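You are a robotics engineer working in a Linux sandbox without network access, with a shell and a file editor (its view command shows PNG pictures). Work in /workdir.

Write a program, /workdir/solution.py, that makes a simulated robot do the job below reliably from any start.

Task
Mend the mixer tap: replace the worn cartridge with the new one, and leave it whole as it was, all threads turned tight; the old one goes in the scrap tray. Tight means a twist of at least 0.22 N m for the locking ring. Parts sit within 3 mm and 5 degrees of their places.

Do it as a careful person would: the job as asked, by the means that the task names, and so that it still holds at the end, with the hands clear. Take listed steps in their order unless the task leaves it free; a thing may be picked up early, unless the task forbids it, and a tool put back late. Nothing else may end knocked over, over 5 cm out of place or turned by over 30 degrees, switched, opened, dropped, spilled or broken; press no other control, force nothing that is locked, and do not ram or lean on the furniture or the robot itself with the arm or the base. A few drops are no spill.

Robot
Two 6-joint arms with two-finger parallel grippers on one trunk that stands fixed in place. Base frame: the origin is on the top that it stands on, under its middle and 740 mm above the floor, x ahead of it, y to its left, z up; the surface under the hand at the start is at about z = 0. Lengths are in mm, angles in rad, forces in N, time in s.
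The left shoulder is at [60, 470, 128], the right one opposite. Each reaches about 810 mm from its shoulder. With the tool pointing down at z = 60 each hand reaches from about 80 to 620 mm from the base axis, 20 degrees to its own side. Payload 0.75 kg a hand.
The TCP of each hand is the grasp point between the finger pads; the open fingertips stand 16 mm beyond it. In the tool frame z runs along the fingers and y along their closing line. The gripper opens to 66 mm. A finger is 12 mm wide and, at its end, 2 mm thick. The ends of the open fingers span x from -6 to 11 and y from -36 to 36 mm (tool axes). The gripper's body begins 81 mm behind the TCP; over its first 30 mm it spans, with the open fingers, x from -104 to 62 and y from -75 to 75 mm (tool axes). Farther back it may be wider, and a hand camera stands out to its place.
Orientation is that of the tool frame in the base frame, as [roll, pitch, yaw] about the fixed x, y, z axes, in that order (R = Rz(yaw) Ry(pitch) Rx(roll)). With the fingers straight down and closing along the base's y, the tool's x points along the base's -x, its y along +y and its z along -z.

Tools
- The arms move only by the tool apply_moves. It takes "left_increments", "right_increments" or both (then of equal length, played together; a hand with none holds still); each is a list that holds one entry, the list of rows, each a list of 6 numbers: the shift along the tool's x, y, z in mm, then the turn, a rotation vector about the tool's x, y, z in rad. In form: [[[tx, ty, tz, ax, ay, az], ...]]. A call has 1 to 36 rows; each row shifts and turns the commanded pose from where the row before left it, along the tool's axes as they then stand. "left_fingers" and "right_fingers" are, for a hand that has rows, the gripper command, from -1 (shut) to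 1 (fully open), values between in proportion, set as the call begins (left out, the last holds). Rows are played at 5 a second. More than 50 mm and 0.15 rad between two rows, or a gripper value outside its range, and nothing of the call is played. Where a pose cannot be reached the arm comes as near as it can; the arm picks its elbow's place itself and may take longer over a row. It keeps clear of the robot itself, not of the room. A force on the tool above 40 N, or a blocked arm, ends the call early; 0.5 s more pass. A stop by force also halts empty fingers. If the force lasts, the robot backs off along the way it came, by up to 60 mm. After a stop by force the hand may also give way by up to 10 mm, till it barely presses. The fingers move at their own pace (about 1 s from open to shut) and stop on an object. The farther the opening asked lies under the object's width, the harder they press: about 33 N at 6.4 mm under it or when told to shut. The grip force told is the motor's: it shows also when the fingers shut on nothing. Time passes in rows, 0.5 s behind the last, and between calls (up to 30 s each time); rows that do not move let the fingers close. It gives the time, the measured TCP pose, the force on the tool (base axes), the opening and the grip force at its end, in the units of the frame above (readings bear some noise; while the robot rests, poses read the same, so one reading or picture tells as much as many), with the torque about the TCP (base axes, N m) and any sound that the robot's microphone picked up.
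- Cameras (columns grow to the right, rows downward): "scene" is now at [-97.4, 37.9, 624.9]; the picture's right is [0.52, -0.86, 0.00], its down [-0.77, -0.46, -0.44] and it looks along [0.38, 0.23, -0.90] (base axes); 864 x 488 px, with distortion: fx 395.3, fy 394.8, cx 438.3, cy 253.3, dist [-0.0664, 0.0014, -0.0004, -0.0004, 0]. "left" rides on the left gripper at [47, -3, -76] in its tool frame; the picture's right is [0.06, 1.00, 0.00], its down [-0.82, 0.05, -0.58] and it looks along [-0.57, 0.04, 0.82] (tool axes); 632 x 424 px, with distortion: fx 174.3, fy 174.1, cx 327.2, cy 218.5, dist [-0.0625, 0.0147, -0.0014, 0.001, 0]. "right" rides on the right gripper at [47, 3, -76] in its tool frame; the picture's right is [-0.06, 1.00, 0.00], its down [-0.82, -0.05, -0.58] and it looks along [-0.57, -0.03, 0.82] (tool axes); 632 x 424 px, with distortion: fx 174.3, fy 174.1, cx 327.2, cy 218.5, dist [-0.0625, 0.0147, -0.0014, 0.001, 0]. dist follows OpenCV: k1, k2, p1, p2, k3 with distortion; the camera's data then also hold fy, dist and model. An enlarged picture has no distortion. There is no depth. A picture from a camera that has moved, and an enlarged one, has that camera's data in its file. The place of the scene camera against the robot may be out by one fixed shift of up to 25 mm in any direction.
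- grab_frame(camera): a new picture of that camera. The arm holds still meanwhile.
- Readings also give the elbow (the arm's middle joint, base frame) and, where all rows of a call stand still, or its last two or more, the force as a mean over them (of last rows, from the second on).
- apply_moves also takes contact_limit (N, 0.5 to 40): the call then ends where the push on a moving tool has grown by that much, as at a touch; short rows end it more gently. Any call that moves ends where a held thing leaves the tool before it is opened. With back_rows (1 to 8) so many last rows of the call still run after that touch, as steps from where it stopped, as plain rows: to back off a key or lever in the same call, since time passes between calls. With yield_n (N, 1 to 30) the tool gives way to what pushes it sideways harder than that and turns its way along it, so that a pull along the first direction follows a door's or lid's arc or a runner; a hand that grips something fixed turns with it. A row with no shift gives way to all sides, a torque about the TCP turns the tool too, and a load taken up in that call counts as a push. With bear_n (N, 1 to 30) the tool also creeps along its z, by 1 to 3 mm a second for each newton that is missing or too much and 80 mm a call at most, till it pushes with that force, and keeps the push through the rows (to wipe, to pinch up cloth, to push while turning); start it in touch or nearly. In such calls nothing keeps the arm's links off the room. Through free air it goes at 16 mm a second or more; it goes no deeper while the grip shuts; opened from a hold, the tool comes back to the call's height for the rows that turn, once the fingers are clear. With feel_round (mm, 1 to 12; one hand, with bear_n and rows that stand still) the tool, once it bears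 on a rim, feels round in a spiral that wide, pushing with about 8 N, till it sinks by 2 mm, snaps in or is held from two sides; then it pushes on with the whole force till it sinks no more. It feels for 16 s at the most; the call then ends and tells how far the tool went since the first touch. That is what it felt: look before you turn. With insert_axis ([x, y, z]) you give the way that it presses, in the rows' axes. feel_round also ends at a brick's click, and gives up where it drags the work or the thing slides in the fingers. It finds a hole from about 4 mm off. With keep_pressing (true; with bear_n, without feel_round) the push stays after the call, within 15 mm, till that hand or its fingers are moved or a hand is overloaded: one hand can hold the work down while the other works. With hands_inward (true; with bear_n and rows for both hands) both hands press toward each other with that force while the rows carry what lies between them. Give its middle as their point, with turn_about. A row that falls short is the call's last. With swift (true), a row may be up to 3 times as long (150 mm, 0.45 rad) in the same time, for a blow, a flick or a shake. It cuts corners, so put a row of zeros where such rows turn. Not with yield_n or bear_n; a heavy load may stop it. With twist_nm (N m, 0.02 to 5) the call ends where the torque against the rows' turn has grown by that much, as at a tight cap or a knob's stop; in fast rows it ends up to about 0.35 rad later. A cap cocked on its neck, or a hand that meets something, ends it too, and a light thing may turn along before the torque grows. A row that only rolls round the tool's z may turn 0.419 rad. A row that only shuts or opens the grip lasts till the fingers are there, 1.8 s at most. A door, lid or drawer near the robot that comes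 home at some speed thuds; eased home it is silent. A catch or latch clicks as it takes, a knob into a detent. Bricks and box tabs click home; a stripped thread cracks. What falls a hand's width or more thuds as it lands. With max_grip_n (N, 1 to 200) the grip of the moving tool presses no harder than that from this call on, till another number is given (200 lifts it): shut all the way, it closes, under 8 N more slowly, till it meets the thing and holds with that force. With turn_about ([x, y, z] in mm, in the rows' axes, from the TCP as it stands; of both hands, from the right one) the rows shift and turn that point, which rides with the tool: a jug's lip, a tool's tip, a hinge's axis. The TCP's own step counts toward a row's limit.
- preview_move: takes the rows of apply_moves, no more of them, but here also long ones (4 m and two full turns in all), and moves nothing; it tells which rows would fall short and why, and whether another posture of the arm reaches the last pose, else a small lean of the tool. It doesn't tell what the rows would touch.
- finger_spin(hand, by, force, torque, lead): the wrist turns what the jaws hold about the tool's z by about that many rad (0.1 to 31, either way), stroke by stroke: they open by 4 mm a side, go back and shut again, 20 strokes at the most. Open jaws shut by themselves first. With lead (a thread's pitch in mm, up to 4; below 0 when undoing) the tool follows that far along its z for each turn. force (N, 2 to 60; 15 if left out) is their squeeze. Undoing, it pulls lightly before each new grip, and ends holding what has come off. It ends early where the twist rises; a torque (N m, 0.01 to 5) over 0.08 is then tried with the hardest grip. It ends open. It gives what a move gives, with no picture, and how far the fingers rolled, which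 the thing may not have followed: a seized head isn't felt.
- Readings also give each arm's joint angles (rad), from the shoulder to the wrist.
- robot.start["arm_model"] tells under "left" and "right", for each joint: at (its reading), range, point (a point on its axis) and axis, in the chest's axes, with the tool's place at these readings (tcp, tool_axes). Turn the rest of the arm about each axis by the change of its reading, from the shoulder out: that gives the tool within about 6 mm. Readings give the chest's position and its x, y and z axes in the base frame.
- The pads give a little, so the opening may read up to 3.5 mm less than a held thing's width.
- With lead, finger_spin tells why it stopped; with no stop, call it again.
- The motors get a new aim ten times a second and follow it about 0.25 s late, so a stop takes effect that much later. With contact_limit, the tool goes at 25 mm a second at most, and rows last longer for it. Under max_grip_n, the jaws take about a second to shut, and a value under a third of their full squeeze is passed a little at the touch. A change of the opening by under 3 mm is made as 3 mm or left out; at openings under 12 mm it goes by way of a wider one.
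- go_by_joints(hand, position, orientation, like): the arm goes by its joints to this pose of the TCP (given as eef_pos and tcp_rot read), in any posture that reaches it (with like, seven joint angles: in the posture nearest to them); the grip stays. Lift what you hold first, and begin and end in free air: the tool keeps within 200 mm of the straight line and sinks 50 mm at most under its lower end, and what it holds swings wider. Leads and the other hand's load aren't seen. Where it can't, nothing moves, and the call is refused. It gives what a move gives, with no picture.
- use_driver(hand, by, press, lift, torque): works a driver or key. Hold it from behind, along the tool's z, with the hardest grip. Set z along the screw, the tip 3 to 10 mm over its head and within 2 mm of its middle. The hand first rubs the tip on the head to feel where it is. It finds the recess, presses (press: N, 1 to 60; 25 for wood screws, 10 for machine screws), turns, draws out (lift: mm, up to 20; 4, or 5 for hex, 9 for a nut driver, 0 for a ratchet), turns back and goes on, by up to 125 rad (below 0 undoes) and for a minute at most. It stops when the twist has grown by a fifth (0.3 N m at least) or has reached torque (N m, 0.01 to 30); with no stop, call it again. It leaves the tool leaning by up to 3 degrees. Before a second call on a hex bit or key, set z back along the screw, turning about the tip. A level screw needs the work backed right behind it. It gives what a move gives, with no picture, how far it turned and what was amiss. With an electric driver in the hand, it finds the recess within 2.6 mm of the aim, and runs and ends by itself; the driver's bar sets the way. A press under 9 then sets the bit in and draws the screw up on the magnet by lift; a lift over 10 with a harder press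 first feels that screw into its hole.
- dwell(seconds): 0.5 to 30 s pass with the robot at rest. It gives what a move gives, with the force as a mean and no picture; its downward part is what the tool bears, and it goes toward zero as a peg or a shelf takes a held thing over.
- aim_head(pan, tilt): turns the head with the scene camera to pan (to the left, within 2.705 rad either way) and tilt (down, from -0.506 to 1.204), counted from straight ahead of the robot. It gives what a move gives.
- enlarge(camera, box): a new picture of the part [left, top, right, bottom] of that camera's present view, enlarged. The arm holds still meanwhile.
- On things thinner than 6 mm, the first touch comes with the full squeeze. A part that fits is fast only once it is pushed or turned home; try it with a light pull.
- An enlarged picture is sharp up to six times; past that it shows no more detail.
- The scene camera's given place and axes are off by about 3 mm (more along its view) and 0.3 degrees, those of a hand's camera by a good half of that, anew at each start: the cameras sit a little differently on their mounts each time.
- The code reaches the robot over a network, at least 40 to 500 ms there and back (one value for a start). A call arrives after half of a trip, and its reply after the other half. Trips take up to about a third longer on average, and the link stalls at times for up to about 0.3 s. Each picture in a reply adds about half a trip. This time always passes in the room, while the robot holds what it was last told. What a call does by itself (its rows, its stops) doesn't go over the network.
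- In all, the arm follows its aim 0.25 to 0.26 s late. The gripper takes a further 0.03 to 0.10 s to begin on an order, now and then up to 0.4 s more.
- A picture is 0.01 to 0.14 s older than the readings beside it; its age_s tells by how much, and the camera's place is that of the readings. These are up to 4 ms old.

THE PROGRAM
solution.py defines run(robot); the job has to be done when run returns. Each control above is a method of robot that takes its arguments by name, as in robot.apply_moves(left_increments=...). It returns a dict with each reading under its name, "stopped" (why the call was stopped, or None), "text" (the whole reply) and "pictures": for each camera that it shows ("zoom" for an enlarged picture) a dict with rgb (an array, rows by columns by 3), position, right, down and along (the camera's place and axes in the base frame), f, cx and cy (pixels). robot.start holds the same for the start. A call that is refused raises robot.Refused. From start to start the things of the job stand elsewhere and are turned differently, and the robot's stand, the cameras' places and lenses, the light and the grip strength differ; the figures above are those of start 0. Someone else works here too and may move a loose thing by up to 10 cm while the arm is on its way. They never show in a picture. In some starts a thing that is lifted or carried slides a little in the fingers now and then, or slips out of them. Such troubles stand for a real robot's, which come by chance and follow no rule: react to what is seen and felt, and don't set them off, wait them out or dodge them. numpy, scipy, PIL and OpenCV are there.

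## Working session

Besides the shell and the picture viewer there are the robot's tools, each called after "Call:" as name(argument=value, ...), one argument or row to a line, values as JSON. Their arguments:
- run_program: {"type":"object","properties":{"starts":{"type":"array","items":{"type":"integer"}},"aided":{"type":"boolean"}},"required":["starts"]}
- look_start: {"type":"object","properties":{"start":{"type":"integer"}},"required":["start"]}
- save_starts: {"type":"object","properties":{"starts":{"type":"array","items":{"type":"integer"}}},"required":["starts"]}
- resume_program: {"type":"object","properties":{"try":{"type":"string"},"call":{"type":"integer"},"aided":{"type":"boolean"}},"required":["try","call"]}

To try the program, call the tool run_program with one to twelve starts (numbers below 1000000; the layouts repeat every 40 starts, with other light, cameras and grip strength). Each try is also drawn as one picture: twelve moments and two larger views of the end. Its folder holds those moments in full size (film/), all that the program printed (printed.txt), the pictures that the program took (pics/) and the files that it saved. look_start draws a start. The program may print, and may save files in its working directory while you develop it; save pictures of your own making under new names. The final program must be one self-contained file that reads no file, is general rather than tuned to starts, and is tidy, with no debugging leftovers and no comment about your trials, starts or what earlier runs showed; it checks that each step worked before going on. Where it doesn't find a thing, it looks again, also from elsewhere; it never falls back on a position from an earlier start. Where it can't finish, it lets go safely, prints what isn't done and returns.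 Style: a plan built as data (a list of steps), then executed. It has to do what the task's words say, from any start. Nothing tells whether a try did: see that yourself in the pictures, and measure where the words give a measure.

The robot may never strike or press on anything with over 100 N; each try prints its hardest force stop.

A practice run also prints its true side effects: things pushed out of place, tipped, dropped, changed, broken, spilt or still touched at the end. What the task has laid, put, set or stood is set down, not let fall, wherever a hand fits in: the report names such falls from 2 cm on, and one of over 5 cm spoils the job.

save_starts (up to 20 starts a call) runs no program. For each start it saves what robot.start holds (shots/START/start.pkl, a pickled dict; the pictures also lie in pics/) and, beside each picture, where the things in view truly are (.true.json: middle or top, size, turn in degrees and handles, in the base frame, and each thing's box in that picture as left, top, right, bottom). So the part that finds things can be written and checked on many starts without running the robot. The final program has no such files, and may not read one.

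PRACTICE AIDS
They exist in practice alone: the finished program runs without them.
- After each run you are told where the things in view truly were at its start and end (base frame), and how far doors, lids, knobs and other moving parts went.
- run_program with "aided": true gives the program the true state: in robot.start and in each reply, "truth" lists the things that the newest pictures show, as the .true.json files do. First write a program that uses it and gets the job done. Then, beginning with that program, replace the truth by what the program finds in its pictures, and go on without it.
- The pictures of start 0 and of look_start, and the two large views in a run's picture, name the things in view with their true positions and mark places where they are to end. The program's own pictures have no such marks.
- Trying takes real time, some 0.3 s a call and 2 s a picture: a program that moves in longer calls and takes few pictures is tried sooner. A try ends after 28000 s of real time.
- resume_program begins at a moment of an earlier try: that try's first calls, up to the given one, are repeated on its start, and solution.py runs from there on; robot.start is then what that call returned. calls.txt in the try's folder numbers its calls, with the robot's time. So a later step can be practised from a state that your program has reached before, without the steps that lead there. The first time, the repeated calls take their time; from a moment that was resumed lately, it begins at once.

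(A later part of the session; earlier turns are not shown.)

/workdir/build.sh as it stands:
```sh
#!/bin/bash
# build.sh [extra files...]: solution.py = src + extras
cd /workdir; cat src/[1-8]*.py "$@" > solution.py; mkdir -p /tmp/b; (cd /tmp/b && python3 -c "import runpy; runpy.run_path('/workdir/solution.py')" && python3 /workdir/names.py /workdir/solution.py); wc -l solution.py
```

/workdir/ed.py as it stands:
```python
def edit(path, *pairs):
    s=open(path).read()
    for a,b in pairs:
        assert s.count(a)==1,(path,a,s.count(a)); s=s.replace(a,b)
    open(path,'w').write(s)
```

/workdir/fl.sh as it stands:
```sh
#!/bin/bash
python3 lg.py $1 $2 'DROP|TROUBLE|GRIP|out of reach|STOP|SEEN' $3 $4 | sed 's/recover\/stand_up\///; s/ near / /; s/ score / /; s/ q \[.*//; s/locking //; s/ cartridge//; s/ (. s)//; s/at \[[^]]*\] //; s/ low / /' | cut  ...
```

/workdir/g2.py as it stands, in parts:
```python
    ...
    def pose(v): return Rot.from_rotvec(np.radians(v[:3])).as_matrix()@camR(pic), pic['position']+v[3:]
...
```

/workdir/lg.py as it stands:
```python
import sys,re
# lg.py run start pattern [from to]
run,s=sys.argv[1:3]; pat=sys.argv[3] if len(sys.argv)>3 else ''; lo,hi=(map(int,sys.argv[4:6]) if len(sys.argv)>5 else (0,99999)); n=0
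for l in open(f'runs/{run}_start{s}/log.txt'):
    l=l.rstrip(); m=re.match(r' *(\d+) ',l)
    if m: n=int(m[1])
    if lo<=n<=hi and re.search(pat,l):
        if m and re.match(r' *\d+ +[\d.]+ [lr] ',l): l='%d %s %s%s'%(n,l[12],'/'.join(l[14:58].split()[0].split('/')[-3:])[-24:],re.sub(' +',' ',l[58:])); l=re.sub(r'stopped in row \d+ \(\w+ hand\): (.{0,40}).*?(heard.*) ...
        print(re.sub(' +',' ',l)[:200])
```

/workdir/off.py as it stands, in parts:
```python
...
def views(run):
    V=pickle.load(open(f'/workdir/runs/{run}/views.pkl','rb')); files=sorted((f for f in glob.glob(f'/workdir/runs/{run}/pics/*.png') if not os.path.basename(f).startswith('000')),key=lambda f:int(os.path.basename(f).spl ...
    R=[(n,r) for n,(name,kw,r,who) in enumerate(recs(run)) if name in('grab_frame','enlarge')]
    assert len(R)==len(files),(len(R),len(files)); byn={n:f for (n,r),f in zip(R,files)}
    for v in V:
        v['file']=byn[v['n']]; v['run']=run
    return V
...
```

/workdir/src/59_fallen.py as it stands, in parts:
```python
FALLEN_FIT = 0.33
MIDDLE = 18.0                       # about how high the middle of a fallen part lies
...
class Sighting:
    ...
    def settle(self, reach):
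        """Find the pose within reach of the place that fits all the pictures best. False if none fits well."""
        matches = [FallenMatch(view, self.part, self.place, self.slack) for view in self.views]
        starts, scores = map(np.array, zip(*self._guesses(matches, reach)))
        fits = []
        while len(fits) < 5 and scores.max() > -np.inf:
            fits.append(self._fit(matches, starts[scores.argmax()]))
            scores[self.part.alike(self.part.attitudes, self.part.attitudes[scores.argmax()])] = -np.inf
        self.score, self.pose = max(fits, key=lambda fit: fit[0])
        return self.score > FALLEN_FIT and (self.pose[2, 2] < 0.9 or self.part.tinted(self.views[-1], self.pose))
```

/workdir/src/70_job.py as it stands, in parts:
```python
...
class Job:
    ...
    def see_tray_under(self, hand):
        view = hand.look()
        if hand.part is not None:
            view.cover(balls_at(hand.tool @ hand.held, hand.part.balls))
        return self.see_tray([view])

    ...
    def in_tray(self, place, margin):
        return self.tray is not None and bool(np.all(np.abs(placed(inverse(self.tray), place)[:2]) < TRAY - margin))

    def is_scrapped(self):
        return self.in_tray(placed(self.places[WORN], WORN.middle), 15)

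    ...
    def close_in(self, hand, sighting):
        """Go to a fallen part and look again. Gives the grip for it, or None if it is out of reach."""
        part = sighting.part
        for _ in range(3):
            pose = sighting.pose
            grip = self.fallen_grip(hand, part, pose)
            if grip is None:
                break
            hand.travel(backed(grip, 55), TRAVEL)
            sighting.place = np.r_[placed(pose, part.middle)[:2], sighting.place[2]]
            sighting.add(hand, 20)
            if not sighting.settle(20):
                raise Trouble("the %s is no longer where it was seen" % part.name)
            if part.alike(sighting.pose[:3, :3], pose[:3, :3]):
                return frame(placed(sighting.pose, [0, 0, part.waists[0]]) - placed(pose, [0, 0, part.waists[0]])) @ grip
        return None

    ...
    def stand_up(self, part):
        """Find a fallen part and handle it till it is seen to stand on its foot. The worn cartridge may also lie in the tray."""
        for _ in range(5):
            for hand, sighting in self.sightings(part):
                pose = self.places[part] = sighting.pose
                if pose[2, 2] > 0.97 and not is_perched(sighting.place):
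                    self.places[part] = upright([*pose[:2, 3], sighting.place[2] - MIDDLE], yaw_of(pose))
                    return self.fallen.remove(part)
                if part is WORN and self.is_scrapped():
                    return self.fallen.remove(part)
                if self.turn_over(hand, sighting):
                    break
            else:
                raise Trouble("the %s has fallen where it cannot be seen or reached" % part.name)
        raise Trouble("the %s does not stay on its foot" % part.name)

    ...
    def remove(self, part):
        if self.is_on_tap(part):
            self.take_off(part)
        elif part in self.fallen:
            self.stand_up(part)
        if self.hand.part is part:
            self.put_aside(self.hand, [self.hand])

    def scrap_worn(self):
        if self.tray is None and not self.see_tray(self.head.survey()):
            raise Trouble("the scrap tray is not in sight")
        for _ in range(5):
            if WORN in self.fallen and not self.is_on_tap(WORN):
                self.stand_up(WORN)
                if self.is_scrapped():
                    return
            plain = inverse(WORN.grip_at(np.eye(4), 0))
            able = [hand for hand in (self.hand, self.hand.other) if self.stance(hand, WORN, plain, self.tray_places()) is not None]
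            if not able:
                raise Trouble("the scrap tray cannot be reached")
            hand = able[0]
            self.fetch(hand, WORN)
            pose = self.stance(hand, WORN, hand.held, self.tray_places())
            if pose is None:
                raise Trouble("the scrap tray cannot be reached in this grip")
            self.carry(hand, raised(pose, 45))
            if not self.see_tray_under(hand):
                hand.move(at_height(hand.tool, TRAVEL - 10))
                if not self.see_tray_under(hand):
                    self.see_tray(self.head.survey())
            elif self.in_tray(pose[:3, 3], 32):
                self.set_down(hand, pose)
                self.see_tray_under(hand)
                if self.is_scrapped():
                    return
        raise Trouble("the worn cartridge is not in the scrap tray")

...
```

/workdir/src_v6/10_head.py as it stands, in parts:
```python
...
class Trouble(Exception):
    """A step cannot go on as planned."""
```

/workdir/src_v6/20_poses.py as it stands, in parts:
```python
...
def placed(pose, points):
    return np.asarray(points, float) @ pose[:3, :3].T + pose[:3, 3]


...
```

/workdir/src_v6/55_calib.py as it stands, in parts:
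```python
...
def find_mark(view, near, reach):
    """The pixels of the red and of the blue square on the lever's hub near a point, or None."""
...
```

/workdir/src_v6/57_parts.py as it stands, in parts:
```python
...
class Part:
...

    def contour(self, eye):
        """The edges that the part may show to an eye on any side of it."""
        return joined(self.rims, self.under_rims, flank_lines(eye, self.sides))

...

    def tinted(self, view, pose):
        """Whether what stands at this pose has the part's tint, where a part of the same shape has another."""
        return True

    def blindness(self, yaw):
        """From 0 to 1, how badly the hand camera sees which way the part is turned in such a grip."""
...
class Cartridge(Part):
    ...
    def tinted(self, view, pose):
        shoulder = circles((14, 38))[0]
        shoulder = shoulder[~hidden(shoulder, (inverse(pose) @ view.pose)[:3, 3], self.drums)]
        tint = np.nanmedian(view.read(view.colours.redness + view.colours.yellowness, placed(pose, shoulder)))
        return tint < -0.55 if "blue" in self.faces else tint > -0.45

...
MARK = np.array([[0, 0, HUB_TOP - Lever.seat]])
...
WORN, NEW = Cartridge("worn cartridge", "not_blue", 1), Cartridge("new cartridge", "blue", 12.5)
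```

```bash
cd /workdir; python3 - <<'E'
from ed import edit
edit('src/59_fallen.py',
("FALLEN_FIT = 0.33","FALLEN_FIT = 0.34"),
("self.part.tinted(self.views[-1], self.pose))","any(self.part.tinted(view, self.pose) for view in self.views))"))
edit('src/57_parts.py',
("""    def contour(self, eye):
        aside =""","""    def tinted(self, view, pose):
        return find_mark(view, placed(pose, MARK)[0], 20) is not None

    def contour(self, eye):
        aside ="""),
('''"""Whether what stands at this pose has the part's tint, where a part of the same shape has another."""''','''"""Whether what stands at this pose has the colours that tell the part from things of like shape."""'''))
edit('src/70_job.py',
("""                raise Trouble("the %s is no longer where it was seen" % part.name)
""","""                break
"""),
('''Gives the grip for it, or None if it is out of reach."""''','''Gives the grip for it; None if it is out of reach or not there after all."""'''),
("""                pose = self.places[part] = sighting.pose
                if pose[2, 2] > 0.97""","""                pose = sighting.pose
                if pose[2, 2] > 0.97"""),
("""                if part is WORN and self.is_scrapped():
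                    return self.fallen.remove(part)
""","""                if part is WORN and self.is_scrapped(pose):
                    self.places[part] = pose
                    return self.fallen.remove(part)
"""),
("""    def is_scrapped(self):
        return self.in_tray(placed(self.places[WORN], WORN.middle), 15)""","""    def is_scrapped(self, pose):
        return self.in_tray(placed(pose, WORN.middle), 15)"""),
("""                self.stand_up(WORN)
                if self.is_scrapped():""","""                self.stand_up(WORN)
                if self.is_scrapped(self.places[WORN]):"""),
("""                self.see_tray_under(hand)
                if self.is_scrapped():""","""                self.see_tray_under(hand)
                if self.is_scrapped(self.places[WORN]):"""))
E
grep -n "places\[part\]\|self.places" src/70_job.py | head -50
```

```text
22:        self.places = {}            # where the parts that are off the tap were last seen
30:        self.places[part] = upright([*pose[:2, 3], 0])
61:        if part in self.places:
62:            near = self.places[part]
66:        places = [pose[:3, 3] for pose in (seen, self.places.get(part)) if pose is not None]
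76:                self.places[part] = pose if hand is self.hand or near[2, 3] > 20 else hand.level_by(pose)
96:        if part not in self.places:
98:        if self.hand.part is part or length((self.places[part] - self.tap)[:2, 3]) > 40:
105:        del self.places[part]
145:        loose = [balls_at(pose, part.balls) for part, pose in self.places.items() if part is not but]
165:        return next(self.grips(hand, part, self.places[part]), None) is not None
262:        self.places[part] = upright([*(hand.tool @ hand.held)[:2, 3], pose[2, 3]], yaw_of(hand.tool @ hand.held))
277:        pose = self.places[part]
288:        self.places[part] = seen
380:        hand.part, self.places[part] = part, self.tap
416:        self.places.pop(part, None)
459:        fall = self.places.get(part, self.tap)[:3, 3] * [1, 1, 0]
465:        known = [(other, self.seat(other)) for other in (LEVER, RING)] + [item for item in self.places.items() if item[0] is not part]
563:                    self.places[part] = upright([*pose[:2, 3], sighting.place[2] - MIDDLE], yaw_of(pose))
566:                    self.places[part] = pose
621:            self.places[NEW] = pose
637:                if self.is_scrapped(self.places[WORN]):
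656:                if self.is_scrapped(self.places[WORN]):
681:            del self.places[RING]
```

```bash
cd /workdir; ./build.sh dev_tail.py dev_fall.py dev_slip.py
```

```text
2316 solution.py
```

Call:
run_program(
  starts=[133,134,135,136,137,138],
  aided=true,
)

```text
start 133: the program ran to its end; ended at 861 s after 702 calls; force stops 0; side effects: none; picture: runs/032_start133/film.png
truly, at the start (base frame, mm): new cartridge middle [61.0, 242.0, 34.0], turned -179.0 degrees; locking ring middle [170.0, -30.0, 141.0], turned -90.0 degrees; tap lever middle [170.0, 8.0, 177.0], turned -90.0 degrees; tray top [285.0, 341.0, 4.0], turned -73.0 degrees; scrap tray middle [285.0, 341.0, 13.0], turned -73.0 degrees
truly, at the end (base frame, mm): locking ring middle [170.0, -30.0, 141.0], turned 138.0 degrees; tap lever middle [170.0, 8.0, 177.0], turned -90.0 degrees; worn cartridge middle [291.0, 345.0, 38.0], turned 64.0 degrees; tray top [285.0, 341.0, 4.0], turned -73.0 degrees; scrap tray middle [285.0, 341.0, 13.0], turned -73.0 degrees
Trouble: the locking ring slipped out.
Trouble: the worn cartridge slipped out.
The tap is mended.
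calls 702 clock 860.9 real 684 MB 395

start 134: the program ran to its end; ended at 1132 s after 870 calls; force stops 0; side effects: none; picture: runs/032_start134/film.png
truly, at the start (base frame, mm): new cartridge middle [191.0, 91.0, 34.0], turned 134.0 degrees; locking ring middle [80.0, 180.0, 141.0], turned 90.0 degrees; tap lever middle [80.0, 142.0, 177.0], turned 90.0 degrees; tray top [189.0, -124.0, 4.0], turned 92.0 degrees; shelf stud box middle [290.0, -470.0, 14.0], turned 8.0 degrees
truly, at the end (base frame, mm): new cartridge middle [79.0, 180.0, 146.0], turned -90.0 degrees; locking ring middle [80.0, 180.0, 141.0], turned -97.0 degrees; tap lever middle [81.0, 142.0, 177.0], turned 91.0 degrees; worn cartridge middle [197.0, -88.0, 38.0], turned 121.0 degrees; tray top [189.0, -124.0, 4.0], turned 92.0 degrees; shelf stud box middle [290.0, -470.0, 14.0], turned 8.0 degrees
Trouble: the locking ring slipped out.
Trouble: the worn cartridge slipped out.
Trouble: the left arm was stopped on its way (out of reach).
Trouble: the lever slipped out.
The tap is mended.
calls 870 clock 1132.1 real 926 MB 383

start 135: the program ran to its end; ended at 1336 s after 1116 calls; force stops 0; side effects: none; picture: runs/032_start135/film.png
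truly, at the start (base frame, mm): new cartridge middle [165.0, 11.0, 34.0], turned 34.0 degrees; locking ring middle [80.0, 180.0, 141.0], turned 90.0 degrees; tap lever middle [80.0, 142.0, 177.0], turned 90.0 degrees; tray top [192.0, -138.0, 4.0], turned 87.0 degrees; shelf stud box middle [290.0, -470.0, 14.0], turned 8.0 degrees
truly, at the end (base frame, mm): new cartridge middle [81.0, 180.0, 146.0], turned 90.0 degrees; locking ring middle [80.0, 180.0, 141.0], turned 124.0 degrees; tap lever middle [80.0, 142.0, 177.0], turned 90.0 degrees; worn cartridge middle [187.0, -145.0, 38.0], turned -153.0 degrees; tray top [191.0, -141.0, 4.0], turned 87.0 degrees; shelf stud box middle [290.0, -470.0, 14.0], turned 8.0 degrees; scrap tray middle [191.0, -141.0, 13.0], turned 87.0 degrees
Trouble: the lever slipped out.
Trouble: the locking ring slipped out.
Trouble: the locking ring slipped out.
Trouble: the new cartridge slipped out.
Trouble: the locking ring slipped out.
Trouble: the locking ring slipped out.
The tap is mended.
calls 1116 clock 1335.8 real 1032 MB 392

start 136: the program ran to its end; ended at 1198 s after 984 calls; force stops 0; side effects: none; picture: runs/032_start136/film.png
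truly, at the start (base frame, mm): new cartridge middle [9.0, 281.0, 34.0], turned 69.0 degrees; locking ring middle [170.0, -30.0, 141.0], turned -90.0 degrees; tap lever middle [170.0, 8.0, 177.0], turned -90.0 degrees; tray top [160.0, 239.0, 4.0], turned -97.0 degrees; scrap tray middle [160.0, 239.0, 13.0], turned -97.0 degrees
truly, at the end (base frame, mm): new cartridge middle [169.0, -31.0, 146.0], turned 90.0 degrees; locking ring middle [170.0, -30.0, 141.0], turned 146.0 degrees; tap lever middle [170.0, 8.0, 177.0], turned -90.0 degrees; worn cartridge middle [163.0, 255.0, 38.0], turned -176.0 degrees; tray top [160.0, 239.0, 4.0], turned -97.0 degrees; scrap tray middle [160.0, 239.0, 13.0], turned -97.0 degrees
Trouble: the lever slipped out.
Trouble: the worn cartridge slipped out.
Trouble: the new cartridge slipped out.
The tap is mended.
calls 984 clock 1198.1 real 1065 MB 387

start 137: the program ran to its end; ended at 736 s after 510 calls; force stops 0; side effects: none; picture: runs/032_start137/film.png
truly, at the start (base frame, mm): new cartridge middle [58.0, 119.0, 34.0], turned 26.0 degrees; locking ring middle [170.0, -30.0, 141.0], turned -90.0 degrees; tap lever middle [170.0, 8.0, 177.0], turned -90.0 degrees; tray top [195.0, 278.0, 4.0], turned 31.0 degrees; scrap tray middle [195.0, 278.0, 13.0], turned 31.0 degrees
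truly, at the end (base frame, mm): new cartridge middle [169.0, -30.0, 146.0], turned 90.0 degrees; locking ring middle [170.0, -30.0, 141.0], turned 131.0 degrees; tap lever middle [170.0, 8.0, 177.0], turned -90.0 degrees; worn cartridge middle [199.0, 292.0, 38.0], turned -30.0 degrees; tray top [195.0, 278.0, 4.0], turned 31.0 degrees; scrap tray middle [195.0, 278.0, 13.0], turned 31.0 degrees
Trouble: the locking ring slipped out.
Trouble: the worn cartridge slipped out.
The tap is mended.
calls 510 clock 735.6 real 557 MB 271

start 138: the program ran to its end; ended at 942 s after 338 calls; force stops 1, the hardest at 40 N; side effects: none; picture: runs/032_start138/film.png
truly, at the start (base frame, mm): new cartridge middle [240.0, 222.0, 34.0], turned 131.0 degrees; locking ring middle [320.0, 20.0, 141.0], turned -90.0 degrees; tap lever middle [320.0, 58.0, 177.0], turned -90.0 degrees; tray top [224.0, 399.0, 4.0], turned -115.0 degrees; scrap tray middle [224.0, 399.0, 13.0], turned -115.0 degrees
truly, at the end (base frame, mm): new cartridge middle [206.0, 285.0, 34.0], turned 148.0 degrees; locking ring middle [320.0, 20.0, 141.0], turned -90.0 degrees; tap lever middle [299.0, 129.0, 40.0], turned 79.0 degrees; worn cartridge middle [320.0, 20.0, 146.0], turned -90.0 degrees; tray top [224.0, 399.0, 4.0], turned -115.0 degrees; scrap tray middle [224.0, 399.0, 13.0], turned -115.0 degrees; shelf stud box middle [110.0, 670.0, 14.0], turned -172.0 degrees
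Trouble: the lever slipped out.
Trouble: the lever has fallen where it cannot be seen or reached.
Trouble: the lever has fallen where it cannot be seen or reached.
Trouble: the lever has fallen where it cannot be seen or reached.
Not done: pull the lever off and put it aside; unscrew the locking ring and put it aside; pull the worn cartridge out and put it in the scrap tray; put the new cartridge in; screw the locking ring tight; push the lever on; take the hands away.
calls 338 clock 942.2 real 741 MB 383
```

```bash
cd /workdir; for s in 138 134 135; do echo "== $s"; ./fl.sh 032 $s; done; python3 lg.py 032 138 'LIKELY|STOP' | head -40
```

```text
== 138
DROP lever [311.42 26.41 201.98] after 14.99636365347151
 82 TROUBLE remove/put_aside/carry/travel/feel_hold: the lever slipped out
 98 SEEN3 left lever [317. 18. 188.] 0.29 tilt 176 158.1 err [ 17. -76. 134.] TRUE [296. 127. 40.] 148 (10 s)
 115 SEEN3 left lever [276. 73. 58.] 0.30 tilt 84 47.4 err [-10. -56. 23.] TRUE [296. 127. 40.] 148
 122 SEEN3 left lever [303. 141. 18.] 0.49 tilt 149 0.7 err [ 2. -1. 1.] TRUE [296. 127. 40.] 148
 122 NO GRIP [305. 170. 41.] most 4.0 (0.6 s)
 129 SEEN3 left lever [322. 194. 18.] 0.41 tilt 177 -3.8 err [ 4. 8. -21.] TRUE [296. 127. 40.] 148
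 129 GRIP slant 44 side 2 swing 138 lean 90 height 21.4
 132 SEEN4 left lever [301. 148. 18.] 0.46 tilt 148 -0.7 err [-1. 2. -0.] TRUE [296. 127. 40.] 148
 132 NO GRIP [302. 173. 40.] most 4.0 (0.6 s)
 143 SEEN3 left lever [201. 296. 18.] 0.33 tilt 174 -1.2 err [-112. 189. -24.] TRUE [296. 127. 40.] 148
 150 SEEN3 left lever [281. 22. 58.] 0.28 tilt 37 36.2 err [ -4. -79. 49.] TRUE [296. 127. 40.] 148
 157 SEEN3 left lever [400. 29. 18.] 0.37 tilt 82 -1.5 err [ 79. -80. -15.] TRUE [296. 127. 40.] 148
 157 NO GRIP [394. 87. 19.] most 4.0 (0.3 s)
 164 SEEN3 left lever [366. 27. 58.] 0.29 tilt 1 39.3 err [ 76. -96. 22.] TRUE [296. 127. 40.] 148
 164 TROUBLE remove/stand_up: the lever has fallen where it cannot be seen or reached
 176 SEEN3 left lever [317. 18. 188.] 0.26 tilt 87 122.3 err [ 10. -83. 119.] TRUE [296. 127. 40.] 148
 193 SEEN3 left lever [281. 73. 58.] 0.36 tilt 177 40.3 err [ -7. -33. 19.] TRUE [296. 127. 40.] 148
 193 GRIP slant 45 side 2 swing 138 lean 90 height 13.7
 196 SEEN4 left lever [287. 81. 58.] 0.34 tilt 177 41.0 err [-10. -42. 23.] TRUE [296. 127. 40.] 148
 210 SEEN3 right lever [281. 73. 58.] 0.28 tilt 44 42.4 err [ 8. -59. 31.] TRUE [296. 127. 40.] 148
 222 SEEN3 left lever [303. 141. 18.] 0.51 tilt 149 -1.6 err [ 2. 1. -1.] TRUE [296. 127. 40.] 148
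 222 NO GRIP [305. 172. 39.] most 4.0 (0.6 s)
 229 SEEN3 left lever [322. 194. 18.] 0.37 tilt 1 -2.4 err [ 4. 13. -19.] TRUE [296. 127. 40.] 148
 240 SEEN3 left lever [201. 296. 18.] 0.27 tilt 171 -2.6 err [-113. 190. -25.] TRUE [296. 127. 40.] 148
 247 SEEN3 left lever [281. 22. 58.] 0.27 tilt 36 41.7 err [ 3. -86. 21.] TRUE [296. 127. 40.] 148
 254 SEEN3 left lever [400. 29. 18.] 0.36 tilt 79 -2.0 err [ 79. -80. -14.] TRUE [296. 127. 40.] 148
 254 NO GRIP [394. 86. 18.] most 4.0 (0.3 s)
255 l tings/see_fallen/fingers p 9.0 -16.4 236.6 tilt 0.4 q6 2.09 F 0.9 -1.7 2.1 tw 0.03 w 64.2 out of reach
 261 SEEN3 left lever [366. 27. 58.] 0.33 tilt 2 37.4 err [ 76. -96. 22.] TRUE [296. 127. 40.] 148
 261 TROUBLE remove/stand_up: the lever has fallen where it cannot be seen or reached
 273 SEEN3 left lever [317. 18. 188.] 0.24 tilt 179 161.6 err [ 15. -78. 141.] TRUE [296. 127. 40.] 148
 290 SEEN3 left lever [281. 73. 58.] 0.29 tilt 86 40.6 err [ 8. -12. 46.] TRUE [296. 127. 40.] 148
 297 SEEN3 left lever [303. 136. 18.] 0.52 tilt 150 -2.6 err [ 2. 1. -3.] TRUE [296. 127. 40.] 148
 297 NO GRIP [305. 172. 38.] most 4.0 (0.6 s)
 304 SEEN3 left lever [322. 189. 18.] 0.43 tilt 9 0.0 err [ 3. 4. -9.] TRUE [296. 127. 40.] 148
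 315 SEEN3 left lever [201. 296. 18.] 0.31 tilt 173 -3.0 err [-112. 190. -25.] TRUE [296. 127. 40.] 148
 322 SEEN3 left lever [281. 22. 58.] 0.27 tilt 33 40.1 err [ -5. -86. 51.] TRUE [296. 127. 40.] 148
 329 SEEN3 left lever [400. 29. 18.] 0.36 tilt 82 -2.9 err [ 80. -79. -14.] TRUE [296. 127. 40.] 148
 329 NO GRIP [395. 87. 17.] most 4.0 (0.3 s)
 336 SEEN3 left lever [366. 27. 58.] 0.32 tilt 7 37.7 err [ 76. -98. 18.] TRUE [296. 127. 40.] 148
 336 TROUBLE remove/stand_up: the lever has fallen where it cannot be seen or reached
== 134
DROP ring [ 65.65 177.37 190.43] after 29.041141035481914
 136 TROUBLE remove/take_off/move/feel_hold: the ring slipped out
DROP worn [ 67.96 177.01 198.35] after 23.517994903245555
 227 TROUBLE scrap_worn/fetch/take_off/move/feel_hold: the worn slipped out
260 l carry/travel/follow p 169.3 -52.7 232.5 tilt 2.9 q6-0.02 F -1.7 11.5 -4.8 tw 0.06 w 20.5 out of reach
 260 TROUBLE scrap_worn/carry/travel: the left arm was stopped on its way (out of reach)
DROP lever [260.52 190.21 87.98] after 64.70504400345986
 563 TROUBLE fit_lever/bring_over/carry/travel/feel_hold: the lever slipped out
 588 SEEN3 left lever [298. 311. 18.] 0.61 tilt 179 -0.9 err [-0. -5. 3.] TRUE [325. 316. 16.] 174
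 588 GRIP slant 43 side 0 swing 138 lean 90 height 21.8
 590 SEEN4 left lever [313. 308. 18.] 0.61 tilt 178 -4.4 err [ 1. -7. 0.] TRUE [325. 316. 16.] 174
 616 GRIP? slant 34 side 9 swing 57 lean 16 height 4.0
 666 SEEN3 left lever [240. 44. 18.] 0.43 tilt 89 -3.0 err [-0. -2. 2.] TRUE [269. 29. 17.] 90
 666 GRIP slant 3 side 1 swing 86 lean 90 height 9.8
 668 SEEN4 left lever [256. 30. 18.] 0.43 tilt 88 -3.1 err [-2. -0. -2.] TRUE [269. 29. 17.] 90
 696 NO GRIP [260. 190. 21.] most 1.1 (0.3 s)
   ...7 more
 696 GRIP? slant 33 side 5 swing 57 lean 16 height 7.9
 742 SEEN3 left lever [254. 252. 18.] 0.41 tilt 95 -2.1 err [ 2. -1. 2.] TRUE [225. 263. 17.] 90
 742 GRIP slant 39 side 9 swing 57 lean 16 height 7.9
 744 SEEN4 left lever [240. 263. 18.] 0.35 tilt 90 -2.4 err [-1. -4. -1.] TRUE [225. 263. 17.] 90
 813 SEEN3 left lever [269. 73. 18.] 0.62 tilt 5 -1.5 err [ 1. -1. -3.] TRUE [273. 52. 23.] 0
== 135
DROP lever [ 78.54 177.03 230.64] after 50.79089877851798
 68 TROUBLE remove/put_aside/carry/travel/feel_hold: the lever slipped out
DROP ring [ 79.26 178.39 231.36] after 66.03123308207566
 181 TROUBLE remove/put_aside/carry/travel/feel_hold: the ring slipped out
 205 TROUBLE remove/take_off/move/follow/feel_hold: the ring slipped out
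 230 SEEN3 left ring [ 80. 178. 162.] 0.64 tilt 158 132.0 err [2. 0. 1.] TRUE [ 76. 178. 150.] 20
 232 GRIP slant 20 side 0 swing 138 lean 90 height 14.3
 235 SEEN4 left ring [ 78. 179. 162.] 0.61 tilt 5 133.9 err [-0. -0. -2.] TRUE [ 76. 178. 150.] 20
 237 GRIP slant 1 side 0 swing 6 lean 0 height 8.9
 240 SEEN5 left ring [ 76. 178. 162.] 0.63 tilt 4 136.8 err [ 3. -1. 1.] TRUE [ 76. 178. 150.] 20
 307 SEEN3 left ring [318. 311. 18.] 0.84 tilt 0 -0.8 err [ 3. -2. -0.] TRUE [321. 312. 12.] 0
DROP new [247.12 -9.63 125.23] after 64.97947135434953
 446 TROUBLE fit_new/bring_over/carry/travel/feel_hold: the new slipped out
 472 SEEN3 left new [206. -44. 18.] 0.68 tilt 89 -1.9 err [-1. -2. -2.] TRUE [202. -45. 18.] 90
 472 NO GRIP [228. -27. 16.] most 4.0 (0.2 s)
 487 SEEN3 right new [206. -44. 18.] 0.59 tilt 89 -1.8 err [ 8. 1. -2.] TRUE [202. -45. 18.] 90
 487 GRIP slant 20 side 0 swing 109 lean 90 height 5.2
 489 SEEN4 right new [213. -41. 18.] 0.58 tilt 90 -1.3 err [ 7. -2. -1.] TRUE [202. -45. 18.] 90
 515 NO GRIP [200. 50. 18.] most 1.1 (0.2 s)
   ...1 more
 518 GRIP? slant 33 side 2 swing 57 lean 16 height 2.9
 560 SEEN3 left new [211. 53. 18.] 0.65 tilt 87 -1.8 err [ 1. -2. -1.] TRUE [225. 60. 18.] 90
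 562 GRIP slant 36 side 5 swing 52 lean 10 height 1.8
 566 SEEN4 left new [222. 58. 18.] 0.67 tilt 89 0.9 err [-2. -0. 1.] TRUE [225. 60. 18.] 90
 629 SEEN3 left new [371. 471. 18.] 0.61 tilt 0 1.9 err [ 3. -2. 2.] TRUE [358. 456. 34.] 0
DROP ring [325.29 308.36 116.69] after 95.05548009768513
 714 TROUBLE fit_ring/bring_over/carry/travel/feel_hold: the ring slipped out
 739 SEEN3 left ring [332. 296. 18.] 0.82 tilt 0 -0.5 err [ 2. -2. 0.] TRUE [330. 293. 12.] 0
 773 TROUBLE fit_ring/bring_over/carry/travel/follow/feel_hold: the ring slipped out
 798 SEEN3 left ring [347. 311. 18.] 0.79 tilt 179 4.2 err [ 3. -2. 3.] TRUE [345. 309. 12.] 180
 798 GRIP slant 42 side 0 swing 138 lean 90 height 5.6
 800 SEEN4 left ring [348. 307. 18.] 0.80 tilt 178 2.9 err [ 1. -3. 2.] TRUE [345. 309. 12.] 180
 826 GRIP? slant 44 side 1 swing 46 lean 5 height 12.5
 870 SEEN3 left ring [371. 461. 18.] 0.63 tilt 93 -1.7 err [ 2. -1. -1.] TRUE [357. 447. 27.] 93
 870 GRIP slant 48 side 2 swing 46 lean 5 height 12.7
 873 SEEN4 left ring [359. 446. 18.] 0.63 tilt 93 1.3 err [ 2. -4. 1.] TRUE [357. 447. 27.] 93
 943 SEEN3 left ring [322. 311. 18.] 0.84 tilt 1 -1.0 err [ 2. -1. -0.] TRUE [320. 310. 12.] 0
 91 LIKELY lever [317. 18. 188.] TRUE [296.1 127.36 40. ] 148
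 106 LIKELY lever [276. 73. 58.] TRUE [296.1 127.36 40. ] 148
 115 LIKELY lever [303. 141. 18.] TRUE [296.1 127.36 40. ] 148
 122 LIKELY lever [322. 194. 18.] TRUE [296.1 127.36 40. ] 148
 132 LIKELY lever [201. 296. 18.] TRUE [296.1 127.36 40. ] 148
 143 LIKELY lever [281. 22. 58.] TRUE [296.1 127.36 40. ] 148
 150 LIKELY lever [400. 29. 18.] TRUE [296.1 127.36 40. ] 148
 157 LIKELY lever [366. 27. 58.] TRUE [296.1 127.36 40. ] 148
 169 LIKELY lever [317. 18. 188.] TRUE [296.1 127.36 40. ] 148
 184 LIKELY lever [281. 73. 58.] TRUE [296.1 127.36 40. ] 148
 210 LIKELY lever [303. 141. 18.] TRUE [296.1 127.36 40. ] 148
 222 LIKELY lever [322. 194. 18.] TRUE [296.1 127.36 40. ] 148
 229 LIKELY lever [201. 296. 18.] TRUE [296.1 127.36 40. ] 148
 240 LIKELY lever [281. 22. 58.] TRUE [296.1 127.36 40. ] 148
 247 LIKELY lever [400. 29. 18.] TRUE [296.1 127.36 40. ] 148
 254 LIKELY lever [366. 27. 58.] TRUE [296.1 127.36 40. ] 148
 266 LIKELY lever [317. 18. 188.] TRUE [296.1 127.36 40. ] 148
 281 LIKELY lever [281. 73. 58.] TRUE [296.1 127.36 40. ] 148
 290 LIKELY lever [303. 136. 18.] TRUE [296.1 127.36 40. ] 148
 297 LIKELY lever [322. 189. 18.] TRUE [296.1 127.36 40. ] 148
 304 LIKELY lever [201. 296. 18.] TRUE [296.1 127.36 40. ] 148
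 315 LIKELY lever [281. 22. 58.] TRUE [296.1 127.36 40. ] 148
 322 LIKELY lever [400. 29. 18.] TRUE [296.1 127.36 40. ] 148
 329 LIKELY lever [366. 27. 58.] TRUE [296.1 127.36 40. ] 148
```

View /workdir/runs/032_start138/film.png

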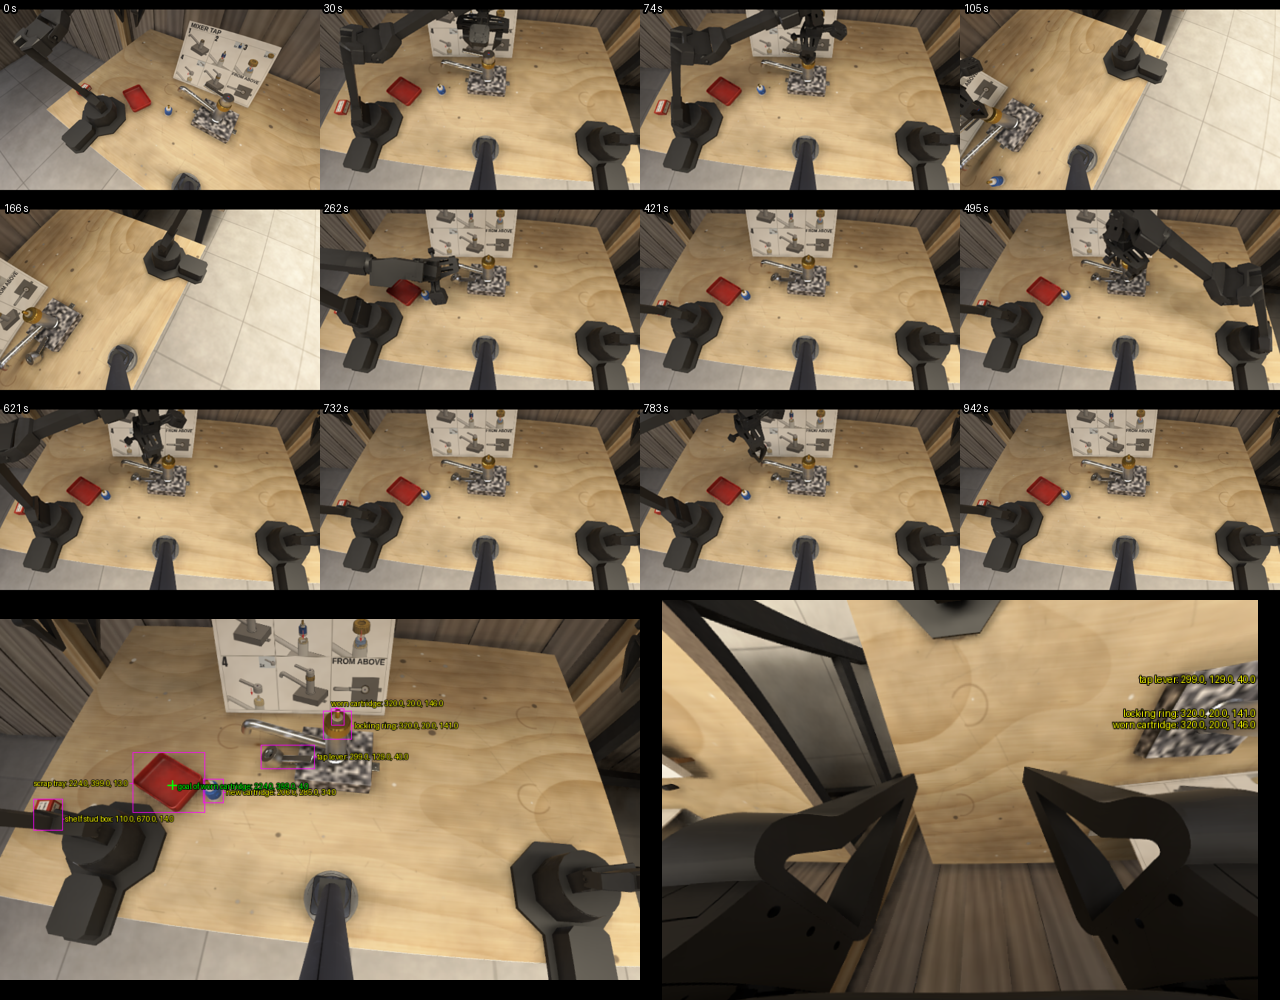

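```bash
cd /workdir; grep -n "stopped in\|out of reach" runs/032_start13*/log.txt | cut -c1-260; python3 lg.py 032 138 '' 250 258; echo; python3 lg.py 032 134 '' 250 275; echo; python3 lg.py 032 135 '' 181 206
```

```text
runs/032_start134/log.txt:244: 260  334.6 l scrap_worn/carry/travel/follow               p  169.3  -52.7  232.5 tilt 2.9 q6-0.02 F -1.7 11.5  -4.8 tw 0.06 w 20.5 out of reach 
runs/032_start134/log.txt:245: 260        TROUBLE scrap_worn/carry/travel: the left arm was stopped on its way (out of reach)
runs/032_start135/log.txt:189: 204  240.7 l remove/take_off/move/follow                  p    0.2   -1.7  190.4 tilt 0.4 q6 2.68 F -1.5  0.6  -1.5 tw 0.01 w  9.4 stopped in row 9 (left hand): the held thing left the tool; the commanded pose is now the measured
runs/032_start135/log.txt:705: 772  927.4 l fit_ring/bring_over/carry/travel/follow      p  329.7  294.7  223.2 tilt 1.7 q6-0.04 F -1.2  0.6  -2.0 tw-0.03 w  0.0 stopped in row 6 (left hand): the held thing left the tool; the commanded pose is now the measured
runs/032_start138/log.txt:73:  78  110.4 l remove/put_aside/carry/travel/follow         p    8.0    5.8  202.0 tilt 2.6 q6-0.51 F-11.1 20.4 -10.7 tw-0.07 w 42.8 stopped in row 4 (left hand): the force on the tool passed its limit at 40 N (the readings are from
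runs/032_start138/log.txt:270: 255  663.9 l remove/stand_up/sightings/see_fallen/fingers p    9.0  -16.4  236.6 tilt 0.4 q6 2.09 F  0.9 -1.7   2.1 tw 0.03 w 64.2 out of reach 
 250 picture left remove/stand_up/sightings/see_fallen/add
251 l see_fallen/travel/follow p 359.4 83.0 227.2 tilt 1.2 q6-0.01 F 6.0 -6.9 1.4 tw 0.04 w 64.2
 252 picture left remove/stand_up/sightings/see_fallen/add
253 l see_fallen/travel/follow p 9.4 -16.3 238.1 tilt 0.4 q6 2.09 F -3.3 5.9 -0.7 tw-0.04 w 64.2
 254 picture left remove/stand_up/sightings/see_fallen/add
 254 SEEN3 left lever near [400. 29. 18.] score 0.36 at [394. 86. 18.] tilt 79 low -2.0 err [ 79. -80. -14.] TRUE [296. 127. 40.] 148 (8 s)
 254 NO GRIP [394. 86. 18.] most 4.0 (0.3 s)
 254 LIKELY lever [366. 27. 58.] TRUE [296.1 127.36 40. ] 148
255 l tings/see_fallen/fingers p 9.0 -16.4 236.6 tilt 0.4 q6 2.09 F 0.9 -1.7 2.1 tw 0.03 w 64.2 out of reach
256 l see_fallen/travel/follow p 398.9 76.4 270.4 tilt 6.3 q6-2.10 F -3.3 4.2 -2.7 tw 0.05 w 64.2
 257 picture left remove/stand_up/sightings/see_fallen/add
258 l see_fallen/travel/follow p 328.6 86.1 227.7 tilt 0.4 q6-0.01 F 10.1-15.1 7.6 tw 0.00 w 64.2

250 l grasp/lower/nudge p 0.5 -0.4 178.3 tilt 0.0 q6-0.07 F -0.1 0.3 5.5 tw-0.00 w 40.0
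251 l grasp/lower/nudge p -1.1 -0.2 174.2 tilt 0.2 q6-0.07 F -0.6 -0.9 6.2 tw 0.01 w 40.0
252 l grasp/settle/nudge p 0.2 -0.2 173.7 tilt 0.1 q6-0.07 F 0.0 -0.5 5.3 tw-0.05 w 40.0
253 l rip_on_tap/grasp/fingers p 0.2 -0.4 173.6 tilt 0.1 q6-0.07 F 0.7 1.1 0.0 tw-0.01 w 20.5
254 l ake_off/pull_loose/press p 0.5 -0.7 174.3 tilt 0.1 q6-0.06 F 1.1 -0.6 -6.1 tw 0.00 w 20.5
255 l ake_off/pull_loose/press p 0.5 -0.5 176.3 tilt 0.2 q6-0.06 F 0.1 4.0 -9.5 tw-0.01 w 20.5
256 l take_off/move/follow p 1.7 -1.4 213.5 tilt 0.5 q6-0.06 F 0.4 -2.5 -8.1 tw-0.00 w 20.5
 257 picture left scrap_worn/fetch/take_off/check_hold
 257 MATCH scrap_worn/fetch/take_off/check_hold worn cartridge share 0.81 at [ 66.2 176.8 153.8] off [-0.1 -0.2 -0. ] turn [-0. 0.5 0.1] held [ 0.4 0.2 59.7] (0.3 s)
260 l carry/travel/follow p 169.3 -52.7 232.5 tilt 2.9 q6-0.02 F -1.7 11.5 -4.8 tw 0.06 w 20.5 out of reach
 260 TROUBLE scrap_worn/carry/travel: the left arm was stopped on its way (out of reach)
261 l free_hands/holds/fingers p 168.0 -54.3 225.8 tilt 2.4 q6-0.02 F -1.4 3.7 -6.5 tw-0.02 w 20.5
262 l free_hands/move/follow p 166.3 -53.4 223.6 tilt 3.3 q6-0.01 F 5.6-28.3 8.6 tw 0.02 w 20.5
 264 picture scene free_hands/put_aside/parking/survey
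 266 picture scene free_hands/put_aside/parking/survey
 268 picture scene free_hands/put_aside/parking/survey
271 l carry/travel/follow p 355.1 310.7 86.8 tilt 1.3 q6 0.39 F 0.6 -1.4 5.2 tw 0.01 w 20.5
 272 picture left free_hands/put_aside/carry/check_hold
 272 MATCH free_hands/put_aside/carry/check_hold worn cartridge share 0.82 at [354.2 309.3 26.2] off [-0.2 -0.4 -0.9] turn [ 0. 0.1 -0.1] held [ 0.6 -0.2 60.6] (0.3 s)
273 l set_down/move/follow p 355.2 310.2 67.0 tilt 1.3 q6 0.39 F -2.9 1.4 3.9 tw-0.06 w 20.5
274 l set_down/settle/nudge p 358.0 312.7 67.0 tilt 0.3 q6 0.40 F -6.6 4.6 -2.3 tw-0.00 w 20.5
275 l set_down/settle/nudge p 360.2 310.5 70.5 tilt 0.8 q6 0.41 F 0.8 1.4 -8.9 tw-0.06 w 20.5

181 l feel_hold/holds/fingers p 0.3 -2.0 232.7 tilt 0.4 q6 2.66 F 1.5 1.6 -3.6 tw 0.01 w 0.0
 181 TROUBLE remove/put_aside/carry/travel/feel_hold: the locking ring slipped out
182 l free_hands/holds/fingers p 0.3 -2.1 232.8 tilt 0.4 q6 2.66 F 0.9 0.7 -1.7 tw 0.01 w 0.0
183 l remove/is_on_tap/fingers p 0.2 -2.9 232.8 tilt 0.4 q6 2.67 F 0.3 0.2 -2.4 tw 0.05 w 65.5
185 l is_on_tap/travel/follow p 0.4 -2.1 236.1 tilt 0.1 q6 0.00 F -0.3 -0.1 -3.1 tw-0.01 w 65.5
 186 picture left remove/is_on_tap/see_on_tap
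 186 MATCH remove/is_on_tap/see_on_tap locking ring share 0.91 seat [0.1 0.1 6.5] turn [-0. 0.9 -0. ] (0.1 s)
187 l crew/grip_on_tap/fingers p 0.5 -2.6 236.2 tilt 0.1 q6 0.00 F 1.6 -1.7 -0.7 tw 0.03 w 65.5
189 l see_on_tap/travel/follow p -0.4 -1.2 185.1 tilt 0.4 q6-2.69 F -0.2 3.0 -0.1 tw-0.05 w 65.5
 190 picture left remove/take_off/unscrew/grip_on_tap/see_on_tap
 190 MATCH remove/take_off/unscrew/grip_on_tap/see_on_tap locking ring share 0.79 seat [0.1 0.4 6.6] turn [ 0.4 -0.5 -0. ] (0.1 s)
191 l grasp/settle/nudge p -0.3 0.0 185.3 tilt 0.4 q6-2.70 F -1.5 4.5 -0.1 tw-0.06 w 65.5
192 l grasp/lower/nudge p 0.1 0.7 181.5 tilt 0.3 q6-2.70 F -0.3 -1.5 5.6 tw-0.04 w 65.5
193 l grasp/lower/nudge p -0.4 0.3 177.5 tilt 0.1 q6-2.70 F 0.4 -0.6 4.4 tw-0.01 w 65.5
194 l grasp/lower/nudge p 0.1 0.4 173.5 tilt 0.1 q6-2.70 F 0.8 -2.3 5.6 tw-0.01 w 65.5
195 l grasp/lower/nudge p 0.5 0.2 169.0 tilt 0.5 q6-2.70 F 1.7 -2.7 5.1 tw 0.02 w 65.5
196 l grasp/lower/nudge p -0.6 -0.2 164.5 tilt 0.1 q6-2.70 F 1.9-11.6 3.9 tw 0.00 w 65.5
197 l grasp/lower/nudge p -0.2 1.1 160.1 tilt 0.3 q6-2.70 F -0.3 -2.2 5.1 tw 0.03 w 65.5
198 l grasp/lower/nudge p 0.0 0.3 156.5 tilt 0.0 q6-2.70 F 0.9 -0.3 6.1 tw 0.04 w 65.5
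199 l rip_on_tap/grasp/fingers p -0.4 -0.2 156.0 tilt 0.2 q6-2.70 F 0.5 3.2 0.5 tw 0.01 w 51.4
200 l take_off/unscrew/roll p -0.6 -0.5 156.5 tilt 0.3 q6-0.90 F 1.8 0.5 -0.3 tw 0.01 w 51.4
201 l take_off/unscrew/roll p -0.7 -0.8 156.9 tilt 0.4 q6 0.89 F 1.4 1.0 -0.4 tw-0.00 w 51.4
202 l take_off/unscrew/roll p -0.1 -0.5 157.6 tilt 0.4 q6 2.68 F 1.7 -1.9 0.2 tw 0.01 w 51.4
203 l unscrew/move/follow p 1.3 -1.9 164.7 tilt 0.3 q6 2.68 F 1.2 -0.1 -7.7 tw 0.02 w 51.4
204 l take_off/move/follow p 0.2 -1.7 190.4 tilt 0.4 q6 2.68 F -1.5 0.6 -1.5 tw 0.01 w 9.4 STOP the held thing left the tool; the comman 
205 l feel_hold/holds/fingers p 0.2 -2.1 190.5 tilt 0.4 q6 2.68 F 0.7 -1.4 -0.6 tw 0.02 w 8.5
 205 TROUBLE remove/take_off/move/follow/feel_hold: the locking ring slipped out
206 l free_hands/holds/fingers p 0.2 -2.1 190.6 tilt 0.4 q6 2.68 F 0.4 -1.8 0.5 tw 0.00 w 8.5
```

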